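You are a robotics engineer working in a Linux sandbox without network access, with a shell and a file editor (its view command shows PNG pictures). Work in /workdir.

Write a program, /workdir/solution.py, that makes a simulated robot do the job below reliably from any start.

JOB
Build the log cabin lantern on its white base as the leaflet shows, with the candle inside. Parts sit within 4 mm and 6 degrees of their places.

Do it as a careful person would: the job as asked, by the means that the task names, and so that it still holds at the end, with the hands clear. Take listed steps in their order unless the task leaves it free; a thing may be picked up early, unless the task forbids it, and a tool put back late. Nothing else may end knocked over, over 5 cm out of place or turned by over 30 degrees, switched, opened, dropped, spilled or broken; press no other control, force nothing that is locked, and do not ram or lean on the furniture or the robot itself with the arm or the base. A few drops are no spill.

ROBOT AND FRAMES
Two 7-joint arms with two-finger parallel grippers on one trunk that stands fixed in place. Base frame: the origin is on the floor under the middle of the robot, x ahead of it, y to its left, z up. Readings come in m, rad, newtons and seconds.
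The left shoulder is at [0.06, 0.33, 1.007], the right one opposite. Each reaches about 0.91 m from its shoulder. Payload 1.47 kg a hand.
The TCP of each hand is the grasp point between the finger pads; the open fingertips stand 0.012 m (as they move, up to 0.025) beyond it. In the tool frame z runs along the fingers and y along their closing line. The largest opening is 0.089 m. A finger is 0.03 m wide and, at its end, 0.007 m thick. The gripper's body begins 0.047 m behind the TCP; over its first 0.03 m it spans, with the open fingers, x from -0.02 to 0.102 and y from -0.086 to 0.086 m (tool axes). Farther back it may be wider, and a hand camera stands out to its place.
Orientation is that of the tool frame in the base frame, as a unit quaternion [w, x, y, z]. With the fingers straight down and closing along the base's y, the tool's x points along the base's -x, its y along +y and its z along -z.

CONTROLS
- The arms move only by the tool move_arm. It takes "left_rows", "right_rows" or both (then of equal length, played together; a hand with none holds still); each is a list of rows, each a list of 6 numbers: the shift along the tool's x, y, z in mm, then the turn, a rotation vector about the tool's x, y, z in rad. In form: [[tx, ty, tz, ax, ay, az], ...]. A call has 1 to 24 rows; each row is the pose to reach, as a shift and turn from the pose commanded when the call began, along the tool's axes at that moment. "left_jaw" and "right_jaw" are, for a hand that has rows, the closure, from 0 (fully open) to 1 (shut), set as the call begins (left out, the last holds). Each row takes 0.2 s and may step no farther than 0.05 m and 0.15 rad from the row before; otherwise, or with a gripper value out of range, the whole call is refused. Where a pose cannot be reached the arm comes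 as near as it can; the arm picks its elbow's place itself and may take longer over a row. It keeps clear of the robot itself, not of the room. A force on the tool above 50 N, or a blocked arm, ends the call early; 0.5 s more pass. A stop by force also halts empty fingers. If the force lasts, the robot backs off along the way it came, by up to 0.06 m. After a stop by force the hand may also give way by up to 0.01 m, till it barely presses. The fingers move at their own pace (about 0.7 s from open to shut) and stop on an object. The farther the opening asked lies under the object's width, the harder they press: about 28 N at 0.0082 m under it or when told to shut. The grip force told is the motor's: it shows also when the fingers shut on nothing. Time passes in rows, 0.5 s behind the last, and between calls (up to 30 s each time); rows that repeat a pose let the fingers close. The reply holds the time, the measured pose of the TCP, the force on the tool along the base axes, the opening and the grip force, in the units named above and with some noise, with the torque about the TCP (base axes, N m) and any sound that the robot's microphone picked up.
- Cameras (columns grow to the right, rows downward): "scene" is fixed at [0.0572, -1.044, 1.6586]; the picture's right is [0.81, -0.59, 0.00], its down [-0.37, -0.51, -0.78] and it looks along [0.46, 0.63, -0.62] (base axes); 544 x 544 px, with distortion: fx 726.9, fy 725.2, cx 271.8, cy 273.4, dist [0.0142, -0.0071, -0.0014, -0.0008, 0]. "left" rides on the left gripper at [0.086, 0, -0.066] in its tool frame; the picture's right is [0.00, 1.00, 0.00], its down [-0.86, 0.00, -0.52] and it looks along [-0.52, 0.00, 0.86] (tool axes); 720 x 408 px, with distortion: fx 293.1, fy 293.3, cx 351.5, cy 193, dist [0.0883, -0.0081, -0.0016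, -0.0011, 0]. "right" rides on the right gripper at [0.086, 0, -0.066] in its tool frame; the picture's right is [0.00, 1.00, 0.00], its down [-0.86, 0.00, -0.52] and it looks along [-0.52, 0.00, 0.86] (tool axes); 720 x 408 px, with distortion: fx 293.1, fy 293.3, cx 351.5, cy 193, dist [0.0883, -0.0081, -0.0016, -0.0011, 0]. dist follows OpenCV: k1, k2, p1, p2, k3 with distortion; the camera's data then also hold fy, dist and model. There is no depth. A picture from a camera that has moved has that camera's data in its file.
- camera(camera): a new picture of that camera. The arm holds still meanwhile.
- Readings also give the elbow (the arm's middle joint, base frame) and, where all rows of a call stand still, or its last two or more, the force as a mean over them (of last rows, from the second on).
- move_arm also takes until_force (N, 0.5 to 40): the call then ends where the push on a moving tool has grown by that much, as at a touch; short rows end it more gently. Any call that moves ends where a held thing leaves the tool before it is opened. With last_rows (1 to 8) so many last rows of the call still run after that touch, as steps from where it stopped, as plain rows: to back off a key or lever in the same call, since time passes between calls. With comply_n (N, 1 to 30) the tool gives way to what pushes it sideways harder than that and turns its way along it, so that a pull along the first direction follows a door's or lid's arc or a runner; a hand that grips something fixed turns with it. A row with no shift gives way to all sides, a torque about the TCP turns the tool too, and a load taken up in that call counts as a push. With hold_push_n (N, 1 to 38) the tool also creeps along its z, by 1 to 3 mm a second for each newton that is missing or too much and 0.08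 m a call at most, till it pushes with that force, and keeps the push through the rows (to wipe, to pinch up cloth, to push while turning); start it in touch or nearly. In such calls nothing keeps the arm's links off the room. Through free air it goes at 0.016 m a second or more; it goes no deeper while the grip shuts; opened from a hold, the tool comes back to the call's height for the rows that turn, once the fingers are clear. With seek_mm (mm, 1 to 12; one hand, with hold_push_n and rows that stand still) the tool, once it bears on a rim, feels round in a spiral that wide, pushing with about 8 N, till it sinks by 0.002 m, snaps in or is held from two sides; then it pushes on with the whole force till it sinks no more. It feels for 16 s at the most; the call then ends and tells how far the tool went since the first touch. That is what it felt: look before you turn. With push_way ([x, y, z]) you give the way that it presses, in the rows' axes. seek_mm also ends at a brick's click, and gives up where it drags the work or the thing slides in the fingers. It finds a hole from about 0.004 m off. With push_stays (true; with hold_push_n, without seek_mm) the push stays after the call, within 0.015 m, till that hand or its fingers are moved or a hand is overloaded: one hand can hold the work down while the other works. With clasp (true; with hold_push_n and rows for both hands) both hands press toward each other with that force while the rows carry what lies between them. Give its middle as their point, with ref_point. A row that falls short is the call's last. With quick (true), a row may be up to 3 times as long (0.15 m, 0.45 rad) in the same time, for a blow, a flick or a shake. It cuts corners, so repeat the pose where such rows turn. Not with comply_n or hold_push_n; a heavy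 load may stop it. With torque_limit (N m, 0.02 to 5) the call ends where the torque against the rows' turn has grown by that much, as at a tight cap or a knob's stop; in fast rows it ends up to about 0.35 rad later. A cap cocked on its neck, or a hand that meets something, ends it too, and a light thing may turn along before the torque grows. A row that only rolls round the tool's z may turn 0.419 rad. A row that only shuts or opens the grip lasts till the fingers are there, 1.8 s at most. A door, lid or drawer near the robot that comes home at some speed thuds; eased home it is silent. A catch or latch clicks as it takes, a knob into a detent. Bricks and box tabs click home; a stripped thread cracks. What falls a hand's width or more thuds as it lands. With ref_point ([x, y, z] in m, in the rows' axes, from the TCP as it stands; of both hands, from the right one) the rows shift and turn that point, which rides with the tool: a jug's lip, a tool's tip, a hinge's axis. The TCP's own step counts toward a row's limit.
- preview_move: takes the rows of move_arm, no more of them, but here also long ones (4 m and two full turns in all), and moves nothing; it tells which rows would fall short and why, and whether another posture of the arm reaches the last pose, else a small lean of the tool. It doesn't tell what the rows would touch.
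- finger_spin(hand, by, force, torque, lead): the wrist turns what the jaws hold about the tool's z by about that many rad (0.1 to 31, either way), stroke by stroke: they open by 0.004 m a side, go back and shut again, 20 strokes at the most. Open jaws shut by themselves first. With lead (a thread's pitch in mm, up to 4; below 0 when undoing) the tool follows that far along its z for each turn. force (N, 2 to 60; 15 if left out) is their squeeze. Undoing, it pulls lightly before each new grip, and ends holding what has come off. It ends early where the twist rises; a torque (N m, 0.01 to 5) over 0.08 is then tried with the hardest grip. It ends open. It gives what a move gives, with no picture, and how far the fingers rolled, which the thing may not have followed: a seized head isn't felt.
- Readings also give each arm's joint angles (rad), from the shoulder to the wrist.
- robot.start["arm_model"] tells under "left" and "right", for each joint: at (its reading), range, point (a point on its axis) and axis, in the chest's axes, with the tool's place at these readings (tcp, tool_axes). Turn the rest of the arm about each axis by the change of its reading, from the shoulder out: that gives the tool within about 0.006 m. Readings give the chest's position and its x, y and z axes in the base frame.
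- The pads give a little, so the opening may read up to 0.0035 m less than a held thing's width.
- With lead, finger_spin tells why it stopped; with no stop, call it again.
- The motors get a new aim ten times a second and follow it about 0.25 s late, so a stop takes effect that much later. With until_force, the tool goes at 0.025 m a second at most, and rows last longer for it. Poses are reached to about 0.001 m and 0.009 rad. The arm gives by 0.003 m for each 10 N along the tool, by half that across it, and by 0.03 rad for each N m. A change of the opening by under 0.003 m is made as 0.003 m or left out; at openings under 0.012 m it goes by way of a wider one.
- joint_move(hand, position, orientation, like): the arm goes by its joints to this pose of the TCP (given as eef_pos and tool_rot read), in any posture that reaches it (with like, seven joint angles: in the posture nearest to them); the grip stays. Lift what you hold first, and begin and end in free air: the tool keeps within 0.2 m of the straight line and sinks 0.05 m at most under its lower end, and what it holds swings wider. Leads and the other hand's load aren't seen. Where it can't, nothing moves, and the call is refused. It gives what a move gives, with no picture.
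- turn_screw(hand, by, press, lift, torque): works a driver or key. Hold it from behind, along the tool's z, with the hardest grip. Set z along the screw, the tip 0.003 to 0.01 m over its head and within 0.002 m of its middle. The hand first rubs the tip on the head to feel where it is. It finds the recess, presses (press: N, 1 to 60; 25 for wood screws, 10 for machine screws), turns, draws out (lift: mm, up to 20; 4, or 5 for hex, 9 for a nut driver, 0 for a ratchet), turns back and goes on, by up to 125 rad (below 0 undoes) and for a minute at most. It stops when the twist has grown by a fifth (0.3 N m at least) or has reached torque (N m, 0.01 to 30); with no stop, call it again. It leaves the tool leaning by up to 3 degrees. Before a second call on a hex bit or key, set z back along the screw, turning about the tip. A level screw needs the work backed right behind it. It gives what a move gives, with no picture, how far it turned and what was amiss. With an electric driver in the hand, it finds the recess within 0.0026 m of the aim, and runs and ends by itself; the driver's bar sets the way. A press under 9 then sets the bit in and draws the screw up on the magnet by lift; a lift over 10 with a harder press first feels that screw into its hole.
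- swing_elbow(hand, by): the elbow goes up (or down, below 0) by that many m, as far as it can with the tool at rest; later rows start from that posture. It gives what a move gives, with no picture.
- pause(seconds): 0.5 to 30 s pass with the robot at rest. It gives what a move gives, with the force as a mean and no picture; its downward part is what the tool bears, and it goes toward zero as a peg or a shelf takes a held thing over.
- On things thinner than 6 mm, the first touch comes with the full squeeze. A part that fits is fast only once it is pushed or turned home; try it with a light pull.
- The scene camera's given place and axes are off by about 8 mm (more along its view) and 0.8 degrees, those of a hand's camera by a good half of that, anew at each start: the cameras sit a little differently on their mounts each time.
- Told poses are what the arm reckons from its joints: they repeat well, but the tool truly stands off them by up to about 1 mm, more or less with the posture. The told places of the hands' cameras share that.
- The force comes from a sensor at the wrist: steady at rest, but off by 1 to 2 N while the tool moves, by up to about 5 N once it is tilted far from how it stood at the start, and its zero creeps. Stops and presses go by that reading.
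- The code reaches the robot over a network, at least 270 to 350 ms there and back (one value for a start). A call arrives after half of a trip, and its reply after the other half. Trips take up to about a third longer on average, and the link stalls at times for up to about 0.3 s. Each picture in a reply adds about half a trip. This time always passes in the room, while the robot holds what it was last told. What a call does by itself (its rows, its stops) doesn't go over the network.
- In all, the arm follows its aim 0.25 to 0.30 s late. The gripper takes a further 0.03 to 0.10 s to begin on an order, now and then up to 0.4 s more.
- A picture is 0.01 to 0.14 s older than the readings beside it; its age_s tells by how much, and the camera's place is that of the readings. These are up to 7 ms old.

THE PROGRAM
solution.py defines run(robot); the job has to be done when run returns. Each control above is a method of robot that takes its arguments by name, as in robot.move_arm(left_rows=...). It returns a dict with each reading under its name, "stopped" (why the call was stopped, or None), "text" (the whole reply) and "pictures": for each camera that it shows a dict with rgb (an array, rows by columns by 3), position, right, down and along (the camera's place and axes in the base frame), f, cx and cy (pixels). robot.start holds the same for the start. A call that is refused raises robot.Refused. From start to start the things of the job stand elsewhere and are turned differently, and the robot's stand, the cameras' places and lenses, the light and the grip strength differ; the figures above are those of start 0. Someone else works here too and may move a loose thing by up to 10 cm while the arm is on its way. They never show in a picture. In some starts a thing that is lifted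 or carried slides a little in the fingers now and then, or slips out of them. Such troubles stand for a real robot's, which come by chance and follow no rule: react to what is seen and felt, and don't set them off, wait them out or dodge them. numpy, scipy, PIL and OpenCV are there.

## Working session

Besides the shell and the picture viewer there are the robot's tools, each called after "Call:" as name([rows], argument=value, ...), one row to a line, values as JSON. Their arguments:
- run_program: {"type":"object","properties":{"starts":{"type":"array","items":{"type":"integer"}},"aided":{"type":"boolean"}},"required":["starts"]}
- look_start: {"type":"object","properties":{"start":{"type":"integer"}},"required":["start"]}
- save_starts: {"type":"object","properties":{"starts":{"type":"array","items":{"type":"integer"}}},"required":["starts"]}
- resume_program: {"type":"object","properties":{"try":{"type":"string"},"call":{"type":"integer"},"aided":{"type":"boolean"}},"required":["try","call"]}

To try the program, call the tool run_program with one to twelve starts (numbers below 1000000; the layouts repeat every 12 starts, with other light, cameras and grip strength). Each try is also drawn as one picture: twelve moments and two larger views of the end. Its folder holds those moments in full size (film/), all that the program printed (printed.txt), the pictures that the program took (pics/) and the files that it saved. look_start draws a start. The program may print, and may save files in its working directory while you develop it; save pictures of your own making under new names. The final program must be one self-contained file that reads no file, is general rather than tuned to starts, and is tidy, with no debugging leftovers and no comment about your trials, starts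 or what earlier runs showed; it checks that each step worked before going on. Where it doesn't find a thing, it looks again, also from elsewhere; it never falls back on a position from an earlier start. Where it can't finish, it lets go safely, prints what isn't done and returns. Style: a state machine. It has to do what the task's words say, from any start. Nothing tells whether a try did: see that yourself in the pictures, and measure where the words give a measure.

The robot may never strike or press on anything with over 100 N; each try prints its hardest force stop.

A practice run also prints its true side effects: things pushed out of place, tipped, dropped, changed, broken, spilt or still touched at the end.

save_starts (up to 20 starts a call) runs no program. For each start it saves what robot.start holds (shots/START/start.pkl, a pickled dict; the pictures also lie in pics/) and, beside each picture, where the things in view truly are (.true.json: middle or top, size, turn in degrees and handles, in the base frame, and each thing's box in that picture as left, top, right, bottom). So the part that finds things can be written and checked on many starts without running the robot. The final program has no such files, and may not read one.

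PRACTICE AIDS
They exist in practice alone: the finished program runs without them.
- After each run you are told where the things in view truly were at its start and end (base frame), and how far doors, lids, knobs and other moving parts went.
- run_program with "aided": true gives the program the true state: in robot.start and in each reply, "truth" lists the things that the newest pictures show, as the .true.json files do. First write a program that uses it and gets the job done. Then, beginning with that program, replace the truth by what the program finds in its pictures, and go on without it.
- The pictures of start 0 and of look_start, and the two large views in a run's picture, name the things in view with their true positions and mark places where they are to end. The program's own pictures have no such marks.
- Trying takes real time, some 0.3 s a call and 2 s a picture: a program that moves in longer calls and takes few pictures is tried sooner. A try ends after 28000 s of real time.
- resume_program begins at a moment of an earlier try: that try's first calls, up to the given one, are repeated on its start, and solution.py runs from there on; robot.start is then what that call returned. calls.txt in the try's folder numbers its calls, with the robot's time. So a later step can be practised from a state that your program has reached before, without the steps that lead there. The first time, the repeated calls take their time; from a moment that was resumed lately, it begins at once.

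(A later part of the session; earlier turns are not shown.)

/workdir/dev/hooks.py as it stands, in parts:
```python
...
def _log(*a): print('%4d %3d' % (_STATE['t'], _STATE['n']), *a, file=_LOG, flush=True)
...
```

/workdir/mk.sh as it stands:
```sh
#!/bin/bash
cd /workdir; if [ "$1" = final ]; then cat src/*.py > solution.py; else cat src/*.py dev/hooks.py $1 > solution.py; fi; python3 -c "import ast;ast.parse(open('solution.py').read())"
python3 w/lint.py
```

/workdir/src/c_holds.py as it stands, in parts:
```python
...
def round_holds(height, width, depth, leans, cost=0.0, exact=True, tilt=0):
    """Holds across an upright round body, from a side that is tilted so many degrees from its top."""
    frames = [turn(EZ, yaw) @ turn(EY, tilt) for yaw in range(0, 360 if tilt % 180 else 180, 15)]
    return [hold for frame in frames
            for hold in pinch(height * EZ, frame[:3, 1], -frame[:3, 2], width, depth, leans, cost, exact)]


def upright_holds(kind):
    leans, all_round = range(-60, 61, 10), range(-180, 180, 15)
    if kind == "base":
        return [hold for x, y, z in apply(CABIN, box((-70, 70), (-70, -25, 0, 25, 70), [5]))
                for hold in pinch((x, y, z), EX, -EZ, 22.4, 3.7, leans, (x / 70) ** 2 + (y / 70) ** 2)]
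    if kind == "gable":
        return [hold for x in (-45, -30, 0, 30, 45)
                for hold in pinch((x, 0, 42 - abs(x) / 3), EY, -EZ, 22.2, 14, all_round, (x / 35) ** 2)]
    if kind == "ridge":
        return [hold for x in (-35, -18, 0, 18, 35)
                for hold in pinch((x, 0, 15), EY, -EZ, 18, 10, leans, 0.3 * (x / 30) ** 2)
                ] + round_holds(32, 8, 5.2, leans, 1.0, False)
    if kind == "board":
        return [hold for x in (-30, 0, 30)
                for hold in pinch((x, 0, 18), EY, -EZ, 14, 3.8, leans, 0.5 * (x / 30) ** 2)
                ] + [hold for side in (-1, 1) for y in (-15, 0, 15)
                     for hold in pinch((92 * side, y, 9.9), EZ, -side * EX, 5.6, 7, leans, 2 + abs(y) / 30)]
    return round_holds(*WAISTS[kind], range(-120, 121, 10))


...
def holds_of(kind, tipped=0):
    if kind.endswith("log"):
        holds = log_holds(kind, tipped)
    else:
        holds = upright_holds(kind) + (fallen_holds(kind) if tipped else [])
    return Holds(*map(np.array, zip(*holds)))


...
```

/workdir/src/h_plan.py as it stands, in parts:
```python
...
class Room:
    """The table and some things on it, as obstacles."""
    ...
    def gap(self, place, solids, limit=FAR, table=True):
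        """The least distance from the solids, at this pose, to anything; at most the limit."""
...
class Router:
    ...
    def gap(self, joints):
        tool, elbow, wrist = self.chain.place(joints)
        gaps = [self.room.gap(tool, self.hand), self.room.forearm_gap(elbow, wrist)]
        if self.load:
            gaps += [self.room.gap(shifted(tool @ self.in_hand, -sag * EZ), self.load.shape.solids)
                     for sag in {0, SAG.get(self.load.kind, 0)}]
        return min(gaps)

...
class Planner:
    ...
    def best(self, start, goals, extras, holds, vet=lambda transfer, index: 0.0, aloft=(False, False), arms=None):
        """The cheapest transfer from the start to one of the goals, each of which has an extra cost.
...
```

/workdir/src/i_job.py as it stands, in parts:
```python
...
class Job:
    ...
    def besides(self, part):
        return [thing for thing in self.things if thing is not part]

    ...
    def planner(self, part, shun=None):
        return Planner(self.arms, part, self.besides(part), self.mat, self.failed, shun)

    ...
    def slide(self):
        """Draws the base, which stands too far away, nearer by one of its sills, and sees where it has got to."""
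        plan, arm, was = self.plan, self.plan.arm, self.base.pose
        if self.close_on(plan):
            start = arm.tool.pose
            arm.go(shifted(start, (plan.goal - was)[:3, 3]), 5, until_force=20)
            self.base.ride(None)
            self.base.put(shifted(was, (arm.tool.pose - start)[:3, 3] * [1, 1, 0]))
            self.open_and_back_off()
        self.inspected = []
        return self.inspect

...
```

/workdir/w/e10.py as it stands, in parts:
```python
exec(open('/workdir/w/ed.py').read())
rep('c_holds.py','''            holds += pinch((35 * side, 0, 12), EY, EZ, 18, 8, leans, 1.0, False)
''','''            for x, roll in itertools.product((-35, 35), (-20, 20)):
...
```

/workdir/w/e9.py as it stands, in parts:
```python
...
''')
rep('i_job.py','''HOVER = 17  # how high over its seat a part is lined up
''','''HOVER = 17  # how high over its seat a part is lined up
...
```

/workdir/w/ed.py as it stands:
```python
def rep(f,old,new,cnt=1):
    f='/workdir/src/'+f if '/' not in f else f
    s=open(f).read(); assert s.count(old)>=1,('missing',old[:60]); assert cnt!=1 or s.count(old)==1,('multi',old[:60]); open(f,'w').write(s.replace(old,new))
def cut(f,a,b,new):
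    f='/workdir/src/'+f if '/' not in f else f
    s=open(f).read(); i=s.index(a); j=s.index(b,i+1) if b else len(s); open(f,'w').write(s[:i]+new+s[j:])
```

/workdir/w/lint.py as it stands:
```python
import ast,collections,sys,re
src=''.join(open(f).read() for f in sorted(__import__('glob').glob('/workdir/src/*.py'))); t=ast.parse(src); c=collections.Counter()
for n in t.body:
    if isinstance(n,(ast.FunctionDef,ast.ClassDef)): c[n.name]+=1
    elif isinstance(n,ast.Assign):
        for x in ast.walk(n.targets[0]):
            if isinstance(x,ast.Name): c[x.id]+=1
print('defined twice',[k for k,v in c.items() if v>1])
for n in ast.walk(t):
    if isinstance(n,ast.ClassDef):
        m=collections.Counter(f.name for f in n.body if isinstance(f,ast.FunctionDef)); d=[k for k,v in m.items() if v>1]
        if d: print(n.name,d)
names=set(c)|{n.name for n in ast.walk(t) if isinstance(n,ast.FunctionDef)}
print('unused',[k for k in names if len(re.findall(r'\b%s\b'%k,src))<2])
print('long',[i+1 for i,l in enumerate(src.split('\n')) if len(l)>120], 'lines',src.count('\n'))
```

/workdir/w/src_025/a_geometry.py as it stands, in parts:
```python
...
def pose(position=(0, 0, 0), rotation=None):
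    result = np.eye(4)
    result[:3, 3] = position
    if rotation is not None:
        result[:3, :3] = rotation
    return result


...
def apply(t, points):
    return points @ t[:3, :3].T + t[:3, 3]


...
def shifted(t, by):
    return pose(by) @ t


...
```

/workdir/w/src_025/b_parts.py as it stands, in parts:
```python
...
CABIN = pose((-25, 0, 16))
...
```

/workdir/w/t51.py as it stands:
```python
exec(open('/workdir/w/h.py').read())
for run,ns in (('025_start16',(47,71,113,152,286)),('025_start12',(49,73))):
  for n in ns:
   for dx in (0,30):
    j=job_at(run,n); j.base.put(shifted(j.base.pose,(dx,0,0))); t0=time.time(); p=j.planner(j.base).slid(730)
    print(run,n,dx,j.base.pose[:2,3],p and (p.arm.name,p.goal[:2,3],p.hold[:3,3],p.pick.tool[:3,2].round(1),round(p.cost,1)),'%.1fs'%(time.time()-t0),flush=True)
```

```bash
cd /workdir; cat > dev/push.py <<'E'
_ch = Job.choose; _PS = {'n': 0}; _rng = np.random.default_rng()
def choose(self):
    if self.lost: return self.search
    if not _PS['n']:
        _PS['n'] = 1; _PS['leave'] = self.base.pose[0, 3] > 733
        room = Room(self.besides(self.base)); b = self.base
        for dx in range(100, 30, -5):
            goal = shifted(b.pose, (dx, _rng.uniform(-25, 10), 0))
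            if room.gap(goal, b.shape.solids, 20, False) > 8: break
        self.plan = self.planner(b).best(b.pose, goal[None], np.zeros(1), holds_of('base')); self.final = False
        _log('  PUSH', b.pose[:3, 3], goal[:3, 3]); return self.approach
    if _PS['leave'] or len(self.seated) >= 3 and len(self.inspected) >= 3: return self.finish
    return _ch(self)
choose.__name__ = 'choose'; Job.choose = choose
E
./mk.sh dev/push.py
```

```text
defined twice []
unused []
long [] lines 2384
```

Call:
run_program(starts=[16,18,19])

```text
start 16: the program ran to its end; ended at 336 s after 139 calls; force stops 0; side effects: none; picture: runs/028_start16/film.png
truly, at the start (base frame, m): cabin base middle [0.717, -0.036, 0.755], turned -91.0 degrees; battery candle middle [0.53, 0.078, 0.758], turned -102.0 degrees; long dark log middle [0.653, 0.235, 0.751], turned -87.0 degrees; long dark log middle [0.822, 0.265, 0.751], turned -82.0 degrees; short log middle [0.601, -0.228, 0.751], turned 9.0 degrees; short log middle [0.575, -0.28, 0.751], turned 1.0 degrees; long pale log middle [0.546, 0.215, 0.751], turned -92.0 degrees; long pale log middle [0.706, 0.234, 0.751], turned -90.0 degrees; short log middle [0.6, -0.338, 0.751], turned 12.0 degrees; short log middle [0.596, -0.405, 0.751], turned -3.0 degrees; long pale log middle [0.597, 0.237, 0.751], turned -95.0 degrees; long pale log middle [0.751, 0.235, 0.751], turned -90.0 degrees; gable middle [0.606, 0.37, 0.773], turned -4.0 degrees; gable middle [0.843, -0.51, 0.773], turned -11.0 degrees; ridge beam middle [0.916, -0.255, 0.76], turned -109.0 degrees; roof board middle [0.551, -0.084, 0.751], turned -90.0 degrees
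truly, at the end (base frame, m): cabin base middle [0.737, -0.043, 0.755], turned -96.0 degrees; battery candle middle [0.74, -0.018, 0.774], turned -108.0 degrees; long dark log middle [0.79, -0.024, 0.767], turned -96.0 degrees; long dark log middle [0.691, -0.012, 0.767], turned -96.0 degrees; short log middle [0.601, -0.228, 0.751], turned 9.0 degrees; short log middle [0.575, -0.28, 0.751], turned 1.0 degrees; long pale log middle [0.546, 0.215, 0.751], turned -92.0 degrees; long pale log middle [0.706, 0.234, 0.751], turned -90.0 degrees; short log middle [0.6, -0.338, 0.751], turned 12.0 degrees; short log middle [0.596, -0.405, 0.751], turned -3.0 degrees; long pale log middle [0.597, 0.237, 0.751], turned -95.0 degrees; long pale log middle [0.751, 0.235, 0.751], turned -90.0 degrees; gable middle [0.606, 0.37, 0.773], turned -4.0 degrees; gable middle [0.843, -0.51, 0.773], turned -11.0 degrees; ridge beam middle [0.916, -0.255, 0.76], turned -109.0 degrees; roof board middle [0.551, -0.084, 0.751], turned -90.0 degrees
Not in place: short log, short log, pale log, pale log, short log, short log, pale log, pale log, gable, gable, ridge, board, board, tree, tree, chimney

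start 18: the program ran to its end; ended at 113 s after 39 calls; force stops 0; side effects: none; picture: runs/028_start18/film.png
truly, at the start (base frame, m): cabin base middle [0.738, -0.025, 0.755], turned -87.0 degrees; battery candle middle [0.581, 0.064, 0.758], turned -101.0 degrees; long dark log middle [0.64, 0.238, 0.751], turned -93.0 degrees; long dark log middle [0.815, 0.259, 0.751], turned -96.0 degrees; short log middle [0.6, -0.238, 0.751], turned 4.0 degrees; short log middle [0.609, -0.29, 0.751], turned 7.0 degrees; long pale log middle [0.513, 0.171, 0.751], turned -93.0 degrees; long pale log middle [0.707, 0.24, 0.751], turned -87.0 degrees; short log middle [0.612, -0.347, 0.751], turned -3.0 degrees; short log middle [0.61, -0.415, 0.751], turned 1.0 degrees; long pale log middle [0.584, 0.244, 0.751], turned -92.0 degrees; long pale log middle [0.754, 0.253, 0.751], turned -91.0 degrees; gable middle [0.631, 0.388, 0.773], turned -15.0 degrees; gable middle [0.737, -0.481, 0.773], turned 9.0 degrees; ridge beam middle [0.829, -0.323, 0.76], turned -93.0 degrees; roof board middle [0.555, -0.1, 0.751], turned -89.0 degrees
truly, at the end (base frame, m): cabin base middle [0.784, -0.033, 0.755], turned -86.0 degrees; battery candle middle [0.581, 0.064, 0.758], turned -101.0 degrees; long dark log middle [0.64, 0.238, 0.751], turned -93.0 degrees; long dark log middle [0.815, 0.259, 0.751], turned -96.0 degrees; short log middle [0.6, -0.238, 0.751], turned 4.0 degrees; short log middle [0.609, -0.29, 0.751], turned 7.0 degrees; long pale log middle [0.513, 0.171, 0.751], turned -93.0 degrees; long pale log middle [0.707, 0.24, 0.751], turned -87.0 degrees; short log middle [0.612, -0.347, 0.751], turned -3.0 degrees; short log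 middle [0.61, -0.415, 0.751], turned 1.0 degrees; long pale log middle [0.584, 0.244, 0.751], turned -92.0 degrees; long pale log middle [0.754, 0.253, 0.751], turned -91.0 degrees; gable middle [0.631, 0.388, 0.773], turned -15.0 degrees; gable middle [0.737, -0.481, 0.773], turned 9.0 degrees; ridge beam middle [0.829, -0.323, 0.76], turned -93.0 degrees; roof board middle [0.555, -0.1, 0.751], turned -89.0 degrees
Not in place: candle, dark log, dark log, short log, short log, pale log, pale log, short log, short log, pale log, pale log, gable, gable, ridge, board, board, tree, tree, chimney

start 19: the program ran to its end; ended at 318 s after 132 calls; force stops 0; side effects: none; picture: runs/028_start19/film.png
truly, at the start (base frame, m): cabin base middle [0.721, -0.065, 0.755], turned -91.0 degrees; battery candle middle [0.575, 0.059, 0.758], turned -71.0 degrees; long dark log middle [0.654, 0.218, 0.751], turned -92.0 degrees; long dark log middle [0.819, 0.198, 0.751], turned -104.0 degrees; short log middle [0.572, -0.244, 0.751], turned -4.0 degrees; short log middle [0.6, -0.295, 0.751], turned 0.0 degrees; long pale log middle [0.545, 0.224, 0.751], turned -90.0 degrees; long pale log middle [0.698, 0.235, 0.751], turned -90.0 degrees; short log middle [0.594, -0.35, 0.751], turned 5.0 degrees; short log middle [0.596, -0.416, 0.751], turned 2.0 degrees; long pale log middle [0.593, 0.234, 0.751], turned -93.0 degrees; long pale log middle [0.75, 0.241, 0.751], turned -85.0 degrees; gable middle [0.601, 0.397, 0.773], turned -5.0 degrees; gable middle [0.759, -0.495, 0.773], turned -5.0 degrees; ridge beam middle [0.877, -0.295, 0.76], turned -69.0 degrees; roof board middle [0.553, -0.09, 0.751], turned -94.0 degrees
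truly, at the end (base frame, m): cabin base middle [0.735, -0.07, 0.755], turned -90.0 degrees; battery candle middle [0.735, -0.045, 0.774], turned -71.0 degrees; long dark log middle [0.785, -0.044, 0.767], turned -90.0 degrees; long dark log middle [0.685, -0.044, 0.767], turned -90.0 degrees; short log middle [0.572, -0.244, 0.751], turned -4.0 degrees; short log middle [0.6, -0.295, 0.751], turned 0.0 degrees; long pale log middle [0.545, 0.224, 0.751], turned -90.0 degrees; long pale log middle [0.698, 0.235, 0.751], turned -90.0 degrees; short log middle [0.594, -0.35, 0.751], turned 5.0 degrees; short log middle [0.596, -0.416, 0.751], turned 2.0 degrees; long pale log middle [0.593, 0.234, 0.751], turned -93.0 degrees; long pale log middle [0.75, 0.241, 0.751], turned -85.0 degrees; gable middle [0.601, 0.397, 0.773], turned -5.0 degrees; gable middle [0.759, -0.495, 0.773], turned -5.0 degrees; ridge beam middle [0.879, -0.295, 0.76], turned -70.0 degrees; roof board middle [0.553, -0.09, 0.751], turned -94.0 degrees
Not in place: short log, short log, pale log, pale log, short log, short log, pale log, pale log, gable, gable, ridge, board, board, tree, tree, chimney
```

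```bash
cd /workdir; sed -n '/PUSH/,$p' runs/028_start16/log.txt | head -90 | cut -c1-200
```

```text
  47  20   PUSH [717.6 -35.7 740. ] [817.6 -39.1 740. ]
  47  20 APPROACH
  77  21     move r 1 [ 635.1 -194.9  912. ] F [ 0.7 -0.2  0.2] w32.0 
  80  22     join r 0 [715.8 -81.7 846. ] F [ 0.4  0.3 -0.3] w32.0 
  81  23     join r 0 [715.2 -81.4 816.4] F [0.7 0.1 0. ] w32.0 
  81  24   see base e0.90 c0.69 s0.69 moved [ 0.1 -0.1 -0.  -0.   0.   0. ] slack [0.1 0.2 0.6]
  81  24 SLIDE
  85  25     move r 10 [713.2 -80.4 785.4] F [ 0.7  0.3 -0.5] w32.0 
  86  26     move r 1 [713.2 -80.5 785.5] F [ 0.9  0.8 -0.3] w22.4 
  92  27     move r 21 [812.3 -83.4 785.1] F [-2.8  0.  -0.1] w22.4 
  94  28     move r 1 [813.7 -82.7 785. ] F [ 0.4  0.3 -0.3] w32.0 
  95  29     move r 4 [814.1 -83.  816. ] F [ 0.9  0.1 -0.4] w32.0 
  95  29 INSPECT
  97  30     join r 0 [814.8 -84.6 876.1] F [ 0.8  0.2 -0.6] w32.0 
 100  31     join r 0 [668.3 -17.  869.7] F [ 0.5 -1.   0. ] w32.0 
 101  32     move r 1 [668.4 -16.8 870. ] F [ 0.5 -0.9 -0.2] w88.7 
 104  34     join r 0 [ 669.1  -17.5 1029.6] F [ 0.3 -0.5  0.2] w88.7 
 111  35     join r 0 [ 732.  -149.4  969.7] F [-0.3 -2.   0.6] w88.7 
 112  36     join r 0 [ 732.  -148.9  879. ] F [ 0.1 -2.1  0.4] w88.4 
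 112  37 CHOOSE
 112  37   plan base [814.5 -38.6 739.9] STAGE [734.5 -38.6 739.9] right z [ 5.  0. -9.] [ 5.  0. -9.] w 22.4 at [45.  -1.7 46.2] cost 1.1 cpu 0.2
 112  37 APPROACH
 115  38     move r 1 [ 731.8 -149.4  878.7] F [ 0.  -1.7  0.9] w31.6 
 120  39     join r 0 [814.  -84.6 916.5] F [ 0.3  0.2 -0.6] w31.6 
 121  40     join r 0 [812.5 -84.1 815.6] F [ 0.  -0.1 -0.2] w31.6 
 121  41   see base e0.88 c0.72 s0.68 moved [-0.  -0.6  0.  -0.  -0.   0.3] slack [ 0.7 -0.   0.5]
 121  41 SLIDE
 125  42     move r 10 [811.2 -83.8 785.6] F [0.4 0.2 0.1] w31.6 
 126  43     move r 1 [811.1 -83.6 786. ] F [0.4 0.8 0. ] w22.4 
 130  44     move r 16 [760.8 -83.5 795.9] F [0.8 0.  0.4] w0.0 stopped in row 12 (right hand): the held thing left the tool; the commanded pose is now th
 131  45     move r 1 [760.9 -83.7 795.1] F [0.5 0.  0.1] w32.0 
 133  46     move r 4 [760.8 -83.3 824.8] F [ 0.3  0.3 -0.3] w32.0 
 133  46 INSPECT
 135  47     join r 0 [761.3 -84.9 923.7] F [ 0.5  0.2 -0.2] w32.0 
 139  48     join r 0 [613.6 -16.3 870.3] F [ 0.4 -1.1 -0.3] w32.0 
 140  49     move r 1 [613.9 -16.5 870.4] F [ 0.4 -0.9 -0.2] w88.4 
 143  51     join r 0 [613.  -16.2 970.7] F [ 0.  -1.4 -0.3] w88.4 
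 150  52     join r 0 [ 677.4 -149.6 1031.1] F [ 0.  -1.7  0.9] w88.4 
 151  53     join r 0 [ 677.9 -149.2  878.8] F [-0.3 -2.   1. ] w88.4 
 151  54   BASE [ 0.6 13.4  0.1 -0.   0.  -1.3]
 151  54 CHOOSE
 151  54   plan base [778.2 -39.6 740.1] STAGE [728.2 -39.6 740.1] right z [ 3. -0. -9.] [ 3. -0. -9.] w 22.4 at [45.   0.9 45.7] cost 0.7 cpu 0.2
 151  54 APPROACH
 155  55     move r 1 [ 677.8 -149.3  878.8] F [-0.1 -2.   0.9] w31.3 
 160  56     join r 0 [777.2 -85.2 876. ] F [ 0.3  0.1 -0.2] w31.3 
 161  57     join r 0 [777.6 -84.1 819.7] F [-0.1  0.8  0.5] w31.3 
 161  58   see base e0.96 c0.70 s0.75 moved [ 0.2 -0.2 -0.  -0.   0.  -0. ] slack [0.4 0.1 0.6]
 161  58 SLIDE
 165  59     move r 10 [775.4 -85.1 784.2] F [ 0.3  0.1 -0.2] w31.3 
 166  60     move r 1 [775.2 -84.7 784.6] F [-0.3  0.8  0.6] w22.4 
 169  61     move r 10 [727.8 -86.4 785.3] F [3.  0.1 0.2] w22.4 
 170  62     move r 1 [725.  -84.4 784.5] F [0.5 0.3 0.1] w32.0 
 172  63     move r 4 [725.2 -84.3 814. ] F [0.3 0.1 0. ] w32.0 
 172  63 INSPECT
 174  64     join r 0 [654.2 -52.7 922.2] F [ 0.9  0.8 -0.6] w32.0 
 176  65     join r 0 [582.  -20.5 869.8] F [ 0.5 -1.  -0.1] w32.0 
 178  66     move r 1 [582.3 -20.7 870.3] F [ 0.5 -0.9  0.1] w88.4 
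 180  68     join r 0 [581.9 -20.1 971. ] F [ 0.1 -1.2  0. ] w88.4 
 187  69     join r 0 [ 646.8 -152.8 1030.8] F [ 0.3 -2.   1.5] w88.4 
 188  70     join r 0 [ 646.2 -152.1  879.2] F [ 0.  -2.1  0.9] w88.4 
 188  71   BASE [ 0.6  4.5  0.3 -0.  -0.  -2.1]
 188  71 CHOOSE
 188  71   plan candle [529.5  78.4 739.9] final [740.7 -17.7 756.3] right z [ 3. -1. -9.] [ 3. -1. -9.] w 38 at [-0.8  0.2 33.8] cost 0.2 cpu 0.1
 188  71 APPROACH
 192  72     move r 1 [ 646.  -152.2  879.4] F [-0.2 -2.1  1.3] w47.3 
 198  73     join r 0 [529.7  78.6 863.6] F [ 0.2  0.3 -0.1] w47.3 
 199  74     join r 0 [529.3  78.5 803.9] F [ 0.3  0.  -0.4] w47.3 
 199  75   see candle e0.85 c0.81 s1.00 moved [ 0.2 -0.5  0.   0.   0.  -0.1] slack [-0.3  0.6  0.5]
 199  75 GRASP
 203  76     move r 10 [528.1  77.9 773.8] F [ 0.3  0.4 -0.1] w47.3 
 204  77     move r 1 [528.1  77.9 774. ] F [0.3 0.3 0.1] w38.1 
 204  77 CARRY
 207  78     move r 6 [528.4  77.5 813.7] F [ 0.2  0.3 -0.3] w38.1 
 209  79     join r 0 [740.5 -17.8 830.2] F [ 0.2  0.3 -0.5] w38.1 
 209  79 LINE_UP
 209  80   see candle e0.83 c0.71 s0.98 moved [-0.9 -0.2 -0.3  0.   0.1 -0. ] slack [0.6 0.4 0.7]
 212  81     move r 7 [738.1 -17.1 806.8] F [ 0.4  0.2 -0.3] w38.1 
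 212  82   see candle e0.83 c0.72 s0.98 moved [-0.9 -0.2 -0.3  0.   0.1 -0. ] slack [0.3 0.2 1. ]
 212  82 LOWER
 217  83     move r 15 [738.4 -17.2 789.9] F [-0.4 -0.2  3.7] w38.1 
 217  83   height 0.0
 217  83 RELEASE
 219  84     move r 1 [738.4 -17.2 789.8] F [ 0.1  0.2 -0.4] w46.2 
 221  85     move r 4 [737.9 -17.2 816.7] F [ 0.2  0.2 -0.2] w46.2 
 221  86   see candle e0.75 c0.76 s0.99 moved [-0.4 -0.4 -0.   0.   0.  -0. ] slack [0.3 0.  0.8]
 221  86   seated candle [-0.2 -0.2 -0.   0.  -0.   0. ]
 221  86 CHOOSE
 221  86 INSPECT
 223  87     join r 0 [738.3 -17.7 876.4] F [ 0.5 -0.4 -0.4] w46.2 
 226  88     join r 0 [591.6 -21.2 871. ] F [ 0.1 -1.3  0.3] w46.2 
```

```bash
cd /workdir; sed -n '/PUSH/,$p' runs/028_start19/log.txt | head -64 | cut -c1-200; sed -n '/PUSH/,$p' runs/028_start18/log.txt | head -24 | cut -c1-200
```

```text
 103  33   PUSH [721.8 -65.6 740.3] [756.8 -70.1 740.3]
 103  33 APPROACH
 110  34     join l 0 [450.4 449.5 980.6] F [ 0.5  0.  -0.3] w88.9 
 111  35     move r 1 [ 449.9 -449.8  980.5] F [-0.1  0.2 -0.4] w31.6 
 115  36     join r 0 [ 720.3 -110.2  814.6] F [-0.3  0.  -0.4] w31.6 
 115  37   see base e0.95 c0.72 s0.79 moved [ 0.3  0.2 -0.   0.   0.  -0.1] slack [ 0.5 -0.  -0.3]
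 115  37 SLIDE
 118  38     move r 10 [ 720.3 -110.3  784.3] F [ 0.   0.2 -0.3] w31.6 
 120  39     move r 1 [ 720.3 -110.6  784.7] F [-0.3 -0.3  0.2] w22.2 
 122  40     move r 8 [ 753.8 -114.1  784.4] F [-4.2  0.2  0.6] w22.2 
 123  41     move r 1 [ 755.  -114.6  784.3] F [ 0.1  0.1 -0.3] w32.0 
 125  42     move r 4 [ 754.9 -114.5  814.7] F [-0.2  0.1 -0.7] w32.0 
 125  42 INSPECT
 126  43     join r 0 [ 754.7 -115.1  875. ] F [ 0.3  0.2 -0.2] w32.0 
 130  44     join r 0 [606.5 -48.  870.6] F [-0.6 -0.9 -0.7] w32.0 
 131  45     move r 1 [606.6 -48.2 870.7] F [-0.4 -0.8 -0.6] w88.9 
 134  47     join r 0 [ 606.4  -49.4 1031.3] F [-0.6 -0.7 -0.7] w88.9 
 141  48     join r 0 [ 671.3 -180.2 1031.1] F [-0.1 -0.7 -0.7] w88.9 
 142  49     join r 0 [ 671.1 -180.1  879.3] F [ 0.2 -0.9 -1. ] w88.9 
 142  50 CHOOSE
 142  50   plan base [753.6 -69.6 740.2] STAGE [733.6 -69.6 740.2] right z [  2.  -0. -10.] [  2.  -0. -10.] w 22.4 at [45.  -0.3 44.3] cost 0.8 cpu 0.3
 142  50 APPROACH
 145  51     move r 1 [ 671.  -180.4  879.6] F [ 0.1 -0.7 -0.9] w31.6 
 150  52     join r 0 [ 752.8 -114.4  875. ] F [-0.1  0.4 -0.2] w31.6 
 152  53     join r 0 [ 753.5 -114.6  815.6] F [ 0.   0.3 -0.5] w31.6 
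 152  54   see base e0.95 c0.72 s0.79 moved [ 0.3 -0.2 -0.   0.   0.  -0. ] slack [ 0.5 -0.2 -0.3]
 152  54 SLIDE
 156  55     move r 10 [ 752.3 -113.9  784.1] F [ 0.4  0.1 -0.1] w31.6 
 158  56     move r 1 [ 752.  -114.2  784.4] F [0.2 0.  1.9] w22.2 
 159  57     move r 4 [ 733.9 -114.6  784.6] F [4.5 0.6 1.2] w22.2 
 162  58     move r 1 [ 733.8 -114.7  784.4] F [ 0.2  0.  -0.4] w32.0 
 163  59     move r 4 [ 732.3 -113.9  813.9] F [ 0.   0.2 -0.3] w32.0 
 163  59 INSPECT
 165  60     join r 0 [ 732.9 -113.5  912.6] F [ 0.   0.  -0.2] w32.0 
 170  61     join r 0 [586.4 -49.2 870.9] F [-0.7 -0.7 -0.8] w32.0 
 171  62     move r 1 [586.3 -49.4 870.7] F [-0.5 -0.7 -0.6] w88.9 
 174  64     join r 0 [ 586.2  -49.5 1030.9] F [-0.7 -0.7 -0.6] w88.9 
 180  65     join r 0 [ 650.9 -182.  1120.8] F [-0.1 -0.6 -0.9] w88.9 
 182  66     join r 0 [ 650.3 -181.6  878.9] F [ 0.  -0.7 -0.6] w88.9 
 182  67 CHOOSE
 182  67   plan candle [575.3  59.4 740.2] final [735.8 -45.2 756.2] right z [  1.   1. -10.] [  1.   1. -10.] w 38 at [-2.5 -2.5 32.3] cost 0.1 cpu 0.1
 182  67 APPROACH
 184  68     move r 1 [ 650.5 -181.3  879.3] F [ 0.  -0.7 -0.7] w47.2 
 189  69     join r 0 [573.5  56.4 862.7] F [ 0.   0.1 -0.5] w47.2 
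 190  70     join r 0 [573.5  57.2 802.3] F [ 0.   0.1 -0.2] w47.2 
 190  71   see candle e0.87 c0.72 s1.00 moved [ 0.1 -0.4  0.1 -0.   0.  -0.3] slack [-0.1  0.3  0.4]
 190  71 GRASP
 194  72     move r 10 [572.4  56.8 771.8] F [ 0.1 -0.1 -0.2] w47.2 
 195  73     move r 1 [572.6  56.7 772. ] F [ 0.2 -0.1 -0.1] w37.8 
 195  73 CARRY
 197  74     move r 6 [572.6  56.1 812.4] F [ 0.  -0.1 -1.1] w37.8 
 199  75     join r 0 [733.8 -47.8 827.9] F [-0.1  0.  -0.6] w37.8 
 199  75 LINE_UP
 199  76   see candle e0.85 c0.60 s0.99 moved [ 0.1 -0.6 -0.  -0.3  0.1 -0.1] slack [ 0.5  0.  -0.5]
 202  77     move r 7 [732.6 -47.7 805.6] F [ 0.1  0.1 -0.5] w37.8 
 202  78   see candle e0.87 c0.61 s0.99 moved [ 0.2 -0.5  0.1 -0.   0.  -0.1] slack [ 0.2  0.1 -0.4]
 202  78 LOWER
 207  79     move r 15 [733.3 -47.7 790.3] F [ 0.  -0.1 -0.6] w37.8 stopped in row 15 (right hand): the force on the tool changed by as much as was asked; the
 207  79   height 1.5
 207  79 RELEASE
 208  80     move r 1 [733.3 -47.7 790.6] F [ 0.2  0.  -0.5] w46.4 
 210  81     move r 4 [732.9 -48.6 820. ] F [ 0.2  0.  -0.8] w46.4 
 210  82   see candle e0.84 c0.67 s0.99 moved [ 0.  -0.1  0.   0.   0.   0. ] slack [ 0.2  0.2 -0.4]
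 210  82   seated candle [ 0.2  0.1 -0.   0.   0.  -0. ]
  42  21   PUSH [738.  -24.  739.6] [788.  -31.8 739.6]
  42  21 APPROACH
  72  22     move r 1 [ 635.6 -195.5  911.8] F [-0.2  0.1 -0.2] w31.9 
  76  23     join r 0 [ 688.  -133.5 1063. ] F [-0.4  0.3 -0.1] w31.9 
  78  24     join r 0 [741.5 -69.8 814.7] F [-0.2  0.1 -0.3] w31.9 
  78  25   see base e0.95 c0.70 s0.72 moved [ 0.4  0.1  0.  -0.  -0.  -0. ] slack [0.2 0.4 0.1]
  78  25 SLIDE
  82  26     move r 10 [740.7 -69.8 785. ] F [0.  0.4 0.1] w31.9 
  83  27     move r 1 [740.7 -69.6 785.4] F [0.  0.6 0.1] w22.3 
  86  28     move r 11 [789.8 -77.  784.7] F [-2.4  0.1 -0.1] w22.3 
  87  29     move r 1 [790.5 -77.1 785.1] F [-0.1  0.6 -0.3] w31.9 
  89  30     move r 4 [790.2 -76.2 814.7] F [-0.1  0.2 -0.3] w31.9 
  89  30 INSPECT
  91  31     join r 0 [790.3 -77.9 872.5] F [-0.3  0.5 -0.1] w31.9 
  95  32     join r 0 [637.  -10.5 869.8] F [-0.7  0.3 -0.1] w31.9 
  97  33     move r 1 [636.8 -10.5 869.8] F [-0.4  0.3 -0.2] w88.8 
 100  35     join r 0 [ 637.8  -11.6 1029.8] F [-0.3  0.4 -0.3] w88.8 
 106  36     join r 0 [ 701.  -143.3 1028.7] F [ 0.   0.2 -0.5] w88.8 
 108  37     join r 0 [ 701.2 -142.4  878.1] F [-0.2  0.1 -0.6] w88.8 
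 108  38 FINISH
 113  39     join r 0 [ 450.  -450.1  979.8] F [ 0.1  0.5 -0.2] w88.8 
```

```bash
cd /workdir; cat > w/e11.py <<'E'
exec(open('/workdir/w/ed.py').read())
cut('c_holds.py','''        return [hold for x, y, z in apply(CABIN''','''    if kind == "gable":
        return [hold for x in (-45''','''        return [(CABIN @ tool, *rest) for tool, *rest in round_holds(3, 46.2, 2.2, leans)]
''')
rep('i_job.py','nearer by one of its sills, and','''nearer by the candle's ring, and''')
E
python3 w/e11.py; python3 w/t51.py; sed -i "s/_PS\['leave'\] = self.base.pose\[0, 3\] > 733/_PS['leave'] = self.base.pose[0, 3] < 714/; s/len(self.seated) >= 3 and len(self.inspected) >= 3/len(self.inspected) >= 1/" dev/push.py; ./mk.sh dev/push.py
```

```text
025_start16 47 0 [805.68 -57.02] ('right', array([725.68, -37.02]), array([-25.19,   0.33,  43.84]), array([ 0.4,  0.2, -0.9]), 1.2) 0.2s
025_start16 47 30 [835.68 -57.02] ('right', array([725.68, -37.02]), array([-24.13,  -3.25,  43.72]), array([ 0.6,  0.1, -0.8]), 1.6) 0.2s
025_start16 71 0 [804.8  -56.79] ('right', array([734.8 , -36.79]), array([-25.1 ,   0.37,  43.84]), array([ 0.5,  0.1, -0.9]), 1.3) 0.2s
025_start16 71 30 [834.8  -56.79] ('right', array([734.8 , -36.79]), array([-24.13,  -3.25,  43.72]), array([ 0.6,  0.1, -0.8]), 1.6) 0.2s
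025_start16 113 0 [805.03 -57.28] ('right', array([725.03, -37.28]), array([-25.  ,  -3.37,  43.72]), array([ 0.6, -0. , -0.8]), 1.5) 0.2s
025_start16 113 30 [835.03 -57.28] ('right', array([725.03, -37.28]), array([-24.13,  -3.25,  43.72]), array([ 0.6,  0.1, -0.8]), 1.8) 0.2s
025_start16 152 0 [804.73 -56.72] ('right', array([724.73, -36.72]), array([-25.  ,  -3.37,  43.72]), array([ 0.6, -0. , -0.8]), 2.3) 0.4s
025_start16 152 30 [834.73 -56.72] ('right', array([734.73, -56.72]), array([-24.13,  -3.25,  43.72]), array([ 0.6,  0.1, -0.8]), 2.6) 0.5s
025_start16 286 0 [805.16 -57.2 ] None 0.3s
025_start16 286 30 [835.16 -57.2 ] None 0.2s
025_start12 49 0 [779.69 -65.15] ('right', array([729.69, -45.15]), array([-25.27,   0.27,  43.84]), array([ 0.3,  0.4, -0.9]), 0.8) 0.2s
025_start12 49 30 [809.69 -65.15] ('right', array([729.69, -65.15]), array([-25.1 ,   0.37,  43.84]), array([ 0.5,  0.1, -0.9]), 0.3) 0.3s
025_start12 73 0 [779.23 -64.97] ('right', array([729.23, -44.97]), array([-25.  ,   0.38,  43.84]), array([ 0.5,  0. , -0.9]), 0.8) 0.2s
025_start12 73 30 [809.23 -64.97] ('right', array([729.23, -64.97]), array([-25.1 ,   0.37,  43.84]), array([ 0.5,  0.1, -0.9]), 0.3) 0.3s
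defined twice []
unused []
long [] lines 2383
```

Call:
run_program(starts=[12,16,17,20])

```text
start 12: the program ran to its end; ended at 112 s after 37 calls; force stops 0; side effects: none; picture: runs/029_start12/film.png
truly, at the start (base frame, m): cabin base middle [0.71, -0.048, 0.755], turned -88.0 degrees; battery candle middle [0.553, 0.07, 0.758], turned -73.0 degrees; long dark log middle [0.65, 0.216, 0.751], turned -95.0 degrees; long dark log middle [0.792, 0.249, 0.751], turned -91.0 degrees; short log middle [0.579, -0.231, 0.751], turned -1.0 degrees; short log middle [0.583, -0.29, 0.751], turned -2.0 degrees; long pale log middle [0.534, 0.221, 0.751], turned -83.0 degrees; long pale log middle [0.702, 0.228, 0.751], turned -89.0 degrees; short log middle [0.594, -0.353, 0.751], turned 10.0 degrees; short log middle [0.584, -0.41, 0.751], turned -1.0 degrees; long pale log middle [0.589, 0.235, 0.751], turned -90.0 degrees; long pale log middle [0.747, 0.216, 0.751], turned -89.0 degrees; gable middle [0.643, 0.364, 0.773], turned 3.0 degrees; gable middle [0.766, -0.523, 0.773], turned 20.0 degrees; ridge beam middle [0.918, -0.34, 0.76], turned -83.0 degrees; roof board middle [0.542, -0.084, 0.751], turned -88.0 degrees
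truly, at the end (base frame, m): cabin base middle [0.783, -0.065, 0.755], turned -89.0 degrees; battery candle middle [0.553, 0.07, 0.758], turned -73.0 degrees; long dark log middle [0.65, 0.216, 0.751], turned -95.0 degrees; long dark log middle [0.792, 0.249, 0.751], turned -91.0 degrees; short log middle [0.579, -0.231, 0.751], turned -1.0 degrees; short log middle [0.583, -0.29, 0.751], turned -2.0 degrees; long pale log middle [0.702, 0.228, 0.751], turned -89.0 degrees; short log middle [0.594, -0.353, 0.751], turned 10.0 degrees; short log middle [0.584, -0.41, 0.751], turned -1.0 degrees; long pale log middle [0.589, 0.235, 0.751], turned -90.0 degrees; long pale log middle [0.747, 0.216, 0.751], turned -89.0 degrees; gable middle [0.643, 0.364, 0.773], turned 3.0 degrees; gable middle [0.766, -0.523, 0.773], turned 20.0 degrees; ridge beam middle [0.918, -0.34, 0.76], turned -83.0 degrees; roof board middle [0.542, -0.084, 0.751], turned -88.0 degrees; roof board middle [0.739, -0.357, 0.751], turned -93.0 degrees
Not in place: candle, dark log, dark log, short log, short log, pale log, pale log, short log, short log, pale log, pale log, gable, gable, ridge, board, board, tree, tree, chimney

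start 16: the program ran to its end; ended at 201 s after 78 calls; force stops 0; side effects: none; picture: runs/029_start16/film.png
truly, at the start (base frame, m): cabin base middle [0.717, -0.036, 0.755], turned -91.0 degrees; battery candle middle [0.53, 0.078, 0.758], turned -102.0 degrees; long dark log middle [0.653, 0.235, 0.751], turned -87.0 degrees; long dark log middle [0.822, 0.265, 0.751], turned -82.0 degrees; short log middle [0.601, -0.228, 0.751], turned 9.0 degrees; short log middle [0.575, -0.28, 0.751], turned 1.0 degrees; long pale log middle [0.546, 0.215, 0.751], turned -92.0 degrees; long pale log middle [0.706, 0.234, 0.751], turned -90.0 degrees; short log middle [0.6, -0.338, 0.751], turned 12.0 degrees; short log middle [0.596, -0.405, 0.751], turned -3.0 degrees; long pale log middle [0.597, 0.237, 0.751], turned -95.0 degrees; long pale log middle [0.751, 0.235, 0.751], turned -90.0 degrees; gable middle [0.606, 0.37, 0.773], turned -4.0 degrees; gable middle [0.843, -0.51, 0.773], turned -11.0 degrees; ridge beam middle [0.916, -0.255, 0.76], turned -109.0 degrees; roof board middle [0.551, -0.084, 0.751], turned -90.0 degrees
truly, at the end (base frame, m): cabin base middle [0.726, -0.035, 0.755], turned -92.0 degrees; battery candle middle [0.727, -0.011, 0.774], turned -104.0 degrees; long dark log middle [0.653, 0.235, 0.751], turned -87.0 degrees; long dark log middle [0.822, 0.265, 0.751], turned -82.0 degrees; short log middle [0.601, -0.228, 0.751], turned 9.0 degrees; short log middle [0.575, -0.28, 0.751], turned 1.0 degrees; long pale log middle [0.546, 0.215, 0.751], turned -92.0 degrees; long pale log middle [0.706, 0.234, 0.751], turned -90.0 degrees; short log middle [0.6, -0.338, 0.751], turned 12.0 degrees; short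 log middle [0.596, -0.405, 0.751], turned -3.0 degrees; long pale log middle [0.597, 0.237, 0.751], turned -95.0 degrees; long pale log middle [0.751, 0.235, 0.751], turned -90.0 degrees; gable middle [0.606, 0.37, 0.773], turned -4.0 degrees; gable middle [0.843, -0.51, 0.773], turned -11.0 degrees; ridge beam middle [0.916, -0.255, 0.76], turned -109.0 degrees; roof board middle [0.551, -0.084, 0.751], turned -90.0 degrees
Not in place: dark log, dark log, short log, short log, pale log, pale log, short log, short log, pale log, pale log, gable, gable, ridge, board, board, tree, tree, chimney

start 17: the program ran to its end; ended at 203 s after 80 calls; force stops 0; side effects: none; picture: runs/029_start17/film.png
truly, at the start (base frame, m): cabin base middle [0.716, -0.031, 0.755], turned -87.0 degrees; battery candle middle [0.586, 0.087, 0.758], turned -88.0 degrees; long dark log middle [0.646, 0.253, 0.751], turned -85.0 degrees; long dark log middle [0.816, 0.274, 0.751], turned -92.0 degrees; short log middle [0.6, -0.24, 0.751], turned 0.0 degrees; short log middle [0.575, -0.302, 0.751], turned 2.0 degrees; long pale log middle [0.532, 0.245, 0.751], turned -101.0 degrees; long pale log middle [0.697, 0.235, 0.751], turned -90.0 degrees; short log middle [0.606, -0.36, 0.751], turned -4.0 degrees; short log middle [0.606, -0.407, 0.751], turned -3.0 degrees; long pale log middle [0.593, 0.24, 0.751], turned -87.0 degrees; long pale log middle [0.745, 0.239, 0.751], turned -90.0 degrees; gable middle [0.603, 0.399, 0.773], turned -14.0 degrees; gable middle [0.763, -0.511, 0.773], turned -18.0 degrees; ridge beam middle [0.918, -0.303, 0.76], turned -56.0 degrees; roof board middle [0.559, -0.103, 0.751], turned -84.0 degrees
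truly, at the end (base frame, m): cabin base middle [0.736, -0.026, 0.755], turned -88.0 degrees; battery candle middle [0.735, -0.001, 0.774], turned -85.0 degrees; long dark log middle [0.816, 0.274, 0.751], turned -92.0 degrees; short log middle [0.6, -0.24, 0.751], turned 0.0 degrees; short log middle [0.575, -0.302, 0.751], turned 2.0 degrees; long pale log middle [0.697, 0.235, 0.751], turned -90.0 degrees; short log middle [0.606, -0.36, 0.751], turned -4.0 degrees; short log middle [0.606, -0.407, 0.751], turned -3.0 degrees; long pale log middle [0.745, 0.239, 0.751], turned -90.0 degrees; gable middle [0.603, 0.399, 0.773], turned -14.0 degrees; gable middle [0.763, -0.511, 0.773], turned -18.0 degrees; ridge beam middle [0.918, -0.303, 0.76], turned -56.0 degrees; roof board middle [0.559, -0.103, 0.751], turned -84.0 degrees; roof board middle [0.749, -0.31, 0.751], turned -84.0 degrees; chimney middle [0.76, 0.415, 0.758], turned -107.0 degrees; fir tree middle [0.539, -0.497, 0.781], turned -75.0 degrees
Not in place: dark log, dark log, short log, short log, pale log, pale log, short log, short log, pale log, pale log, gable, gable, ridge, board, board, tree, tree, chimney

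start 20: the program ran to its end; ended at 201 s after 78 calls; force stops 0; side effects: none; picture: runs/029_start20/film.png
truly, at the start (base frame, m): cabin base middle [0.721, -0.05, 0.755], turned -92.0 degrees; battery candle middle [0.562, 0.072, 0.758], turned -109.0 degrees; long dark log middle [0.654, 0.257, 0.751], turned -87.0 degrees; long dark log middle [0.863, 0.173, 0.751], turned -87.0 degrees; short log middle [0.594, -0.235, 0.751], turned 1.0 degrees; short log middle [0.61, -0.301, 0.751], turned -7.0 degrees; long pale log middle [0.528, 0.223, 0.751], turned -87.0 degrees; long pale log middle [0.704, 0.243, 0.751], turned -87.0 degrees; short log middle [0.582, -0.358, 0.751], turned -4.0 degrees; short log middle [0.601, -0.411, 0.751], turned -4.0 degrees; long pale log middle [0.604, 0.222, 0.751], turned -94.0 degrees; long pale log middle [0.761, 0.224, 0.751], turned -95.0 degrees; gable middle [0.632, 0.396, 0.773], turned -6.0 degrees; gable middle [0.764, -0.498, 0.773], turned -18.0 degrees; ridge beam middle [0.879, -0.287, 0.76], turned -66.0 degrees; roof board middle [0.549, -0.074, 0.751], turned -96.0 degrees
truly, at the end (base frame, m): cabin base middle [0.727, -0.062, 0.755], turned -93.0 degrees; battery candle middle [0.728, -0.037, 0.774], turned -112.0 degrees; long dark log middle [0.654, 0.257, 0.751], turned -87.0 degrees; long dark log middle [0.863, 0.173, 0.751], turned -87.0 degrees; short log middle [0.594, -0.235, 0.751], turned 1.0 degrees; short log middle [0.61, -0.301, 0.751], turned -7.0 degrees; long pale log middle [0.528, 0.223, 0.751], turned -87.0 degrees; long pale log middle [0.704, 0.243, 0.751], turned -87.0 degrees; short log middle [0.582, -0.358, 0.751], turned -4.0 degrees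; short log middle [0.601, -0.411, 0.751], turned -4.0 degrees; long pale log middle [0.604, 0.222, 0.751], turned -94.0 degrees; long pale log middle [0.761, 0.224, 0.751], turned -95.0 degrees; gable middle [0.632, 0.396, 0.773], turned -6.0 degrees; gable middle [0.764, -0.498, 0.773], turned -18.0 degrees; ridge beam middle [0.88, -0.287, 0.76], turned -67.0 degrees; roof board middle [0.549, -0.074, 0.751], turned -96.0 degrees
Not in place: dark log, dark log, short log, short log, pale log, pale log, short log, short log, pale log, pale log, gable, gable, ridge, board, board, tree, tree, chimney
```

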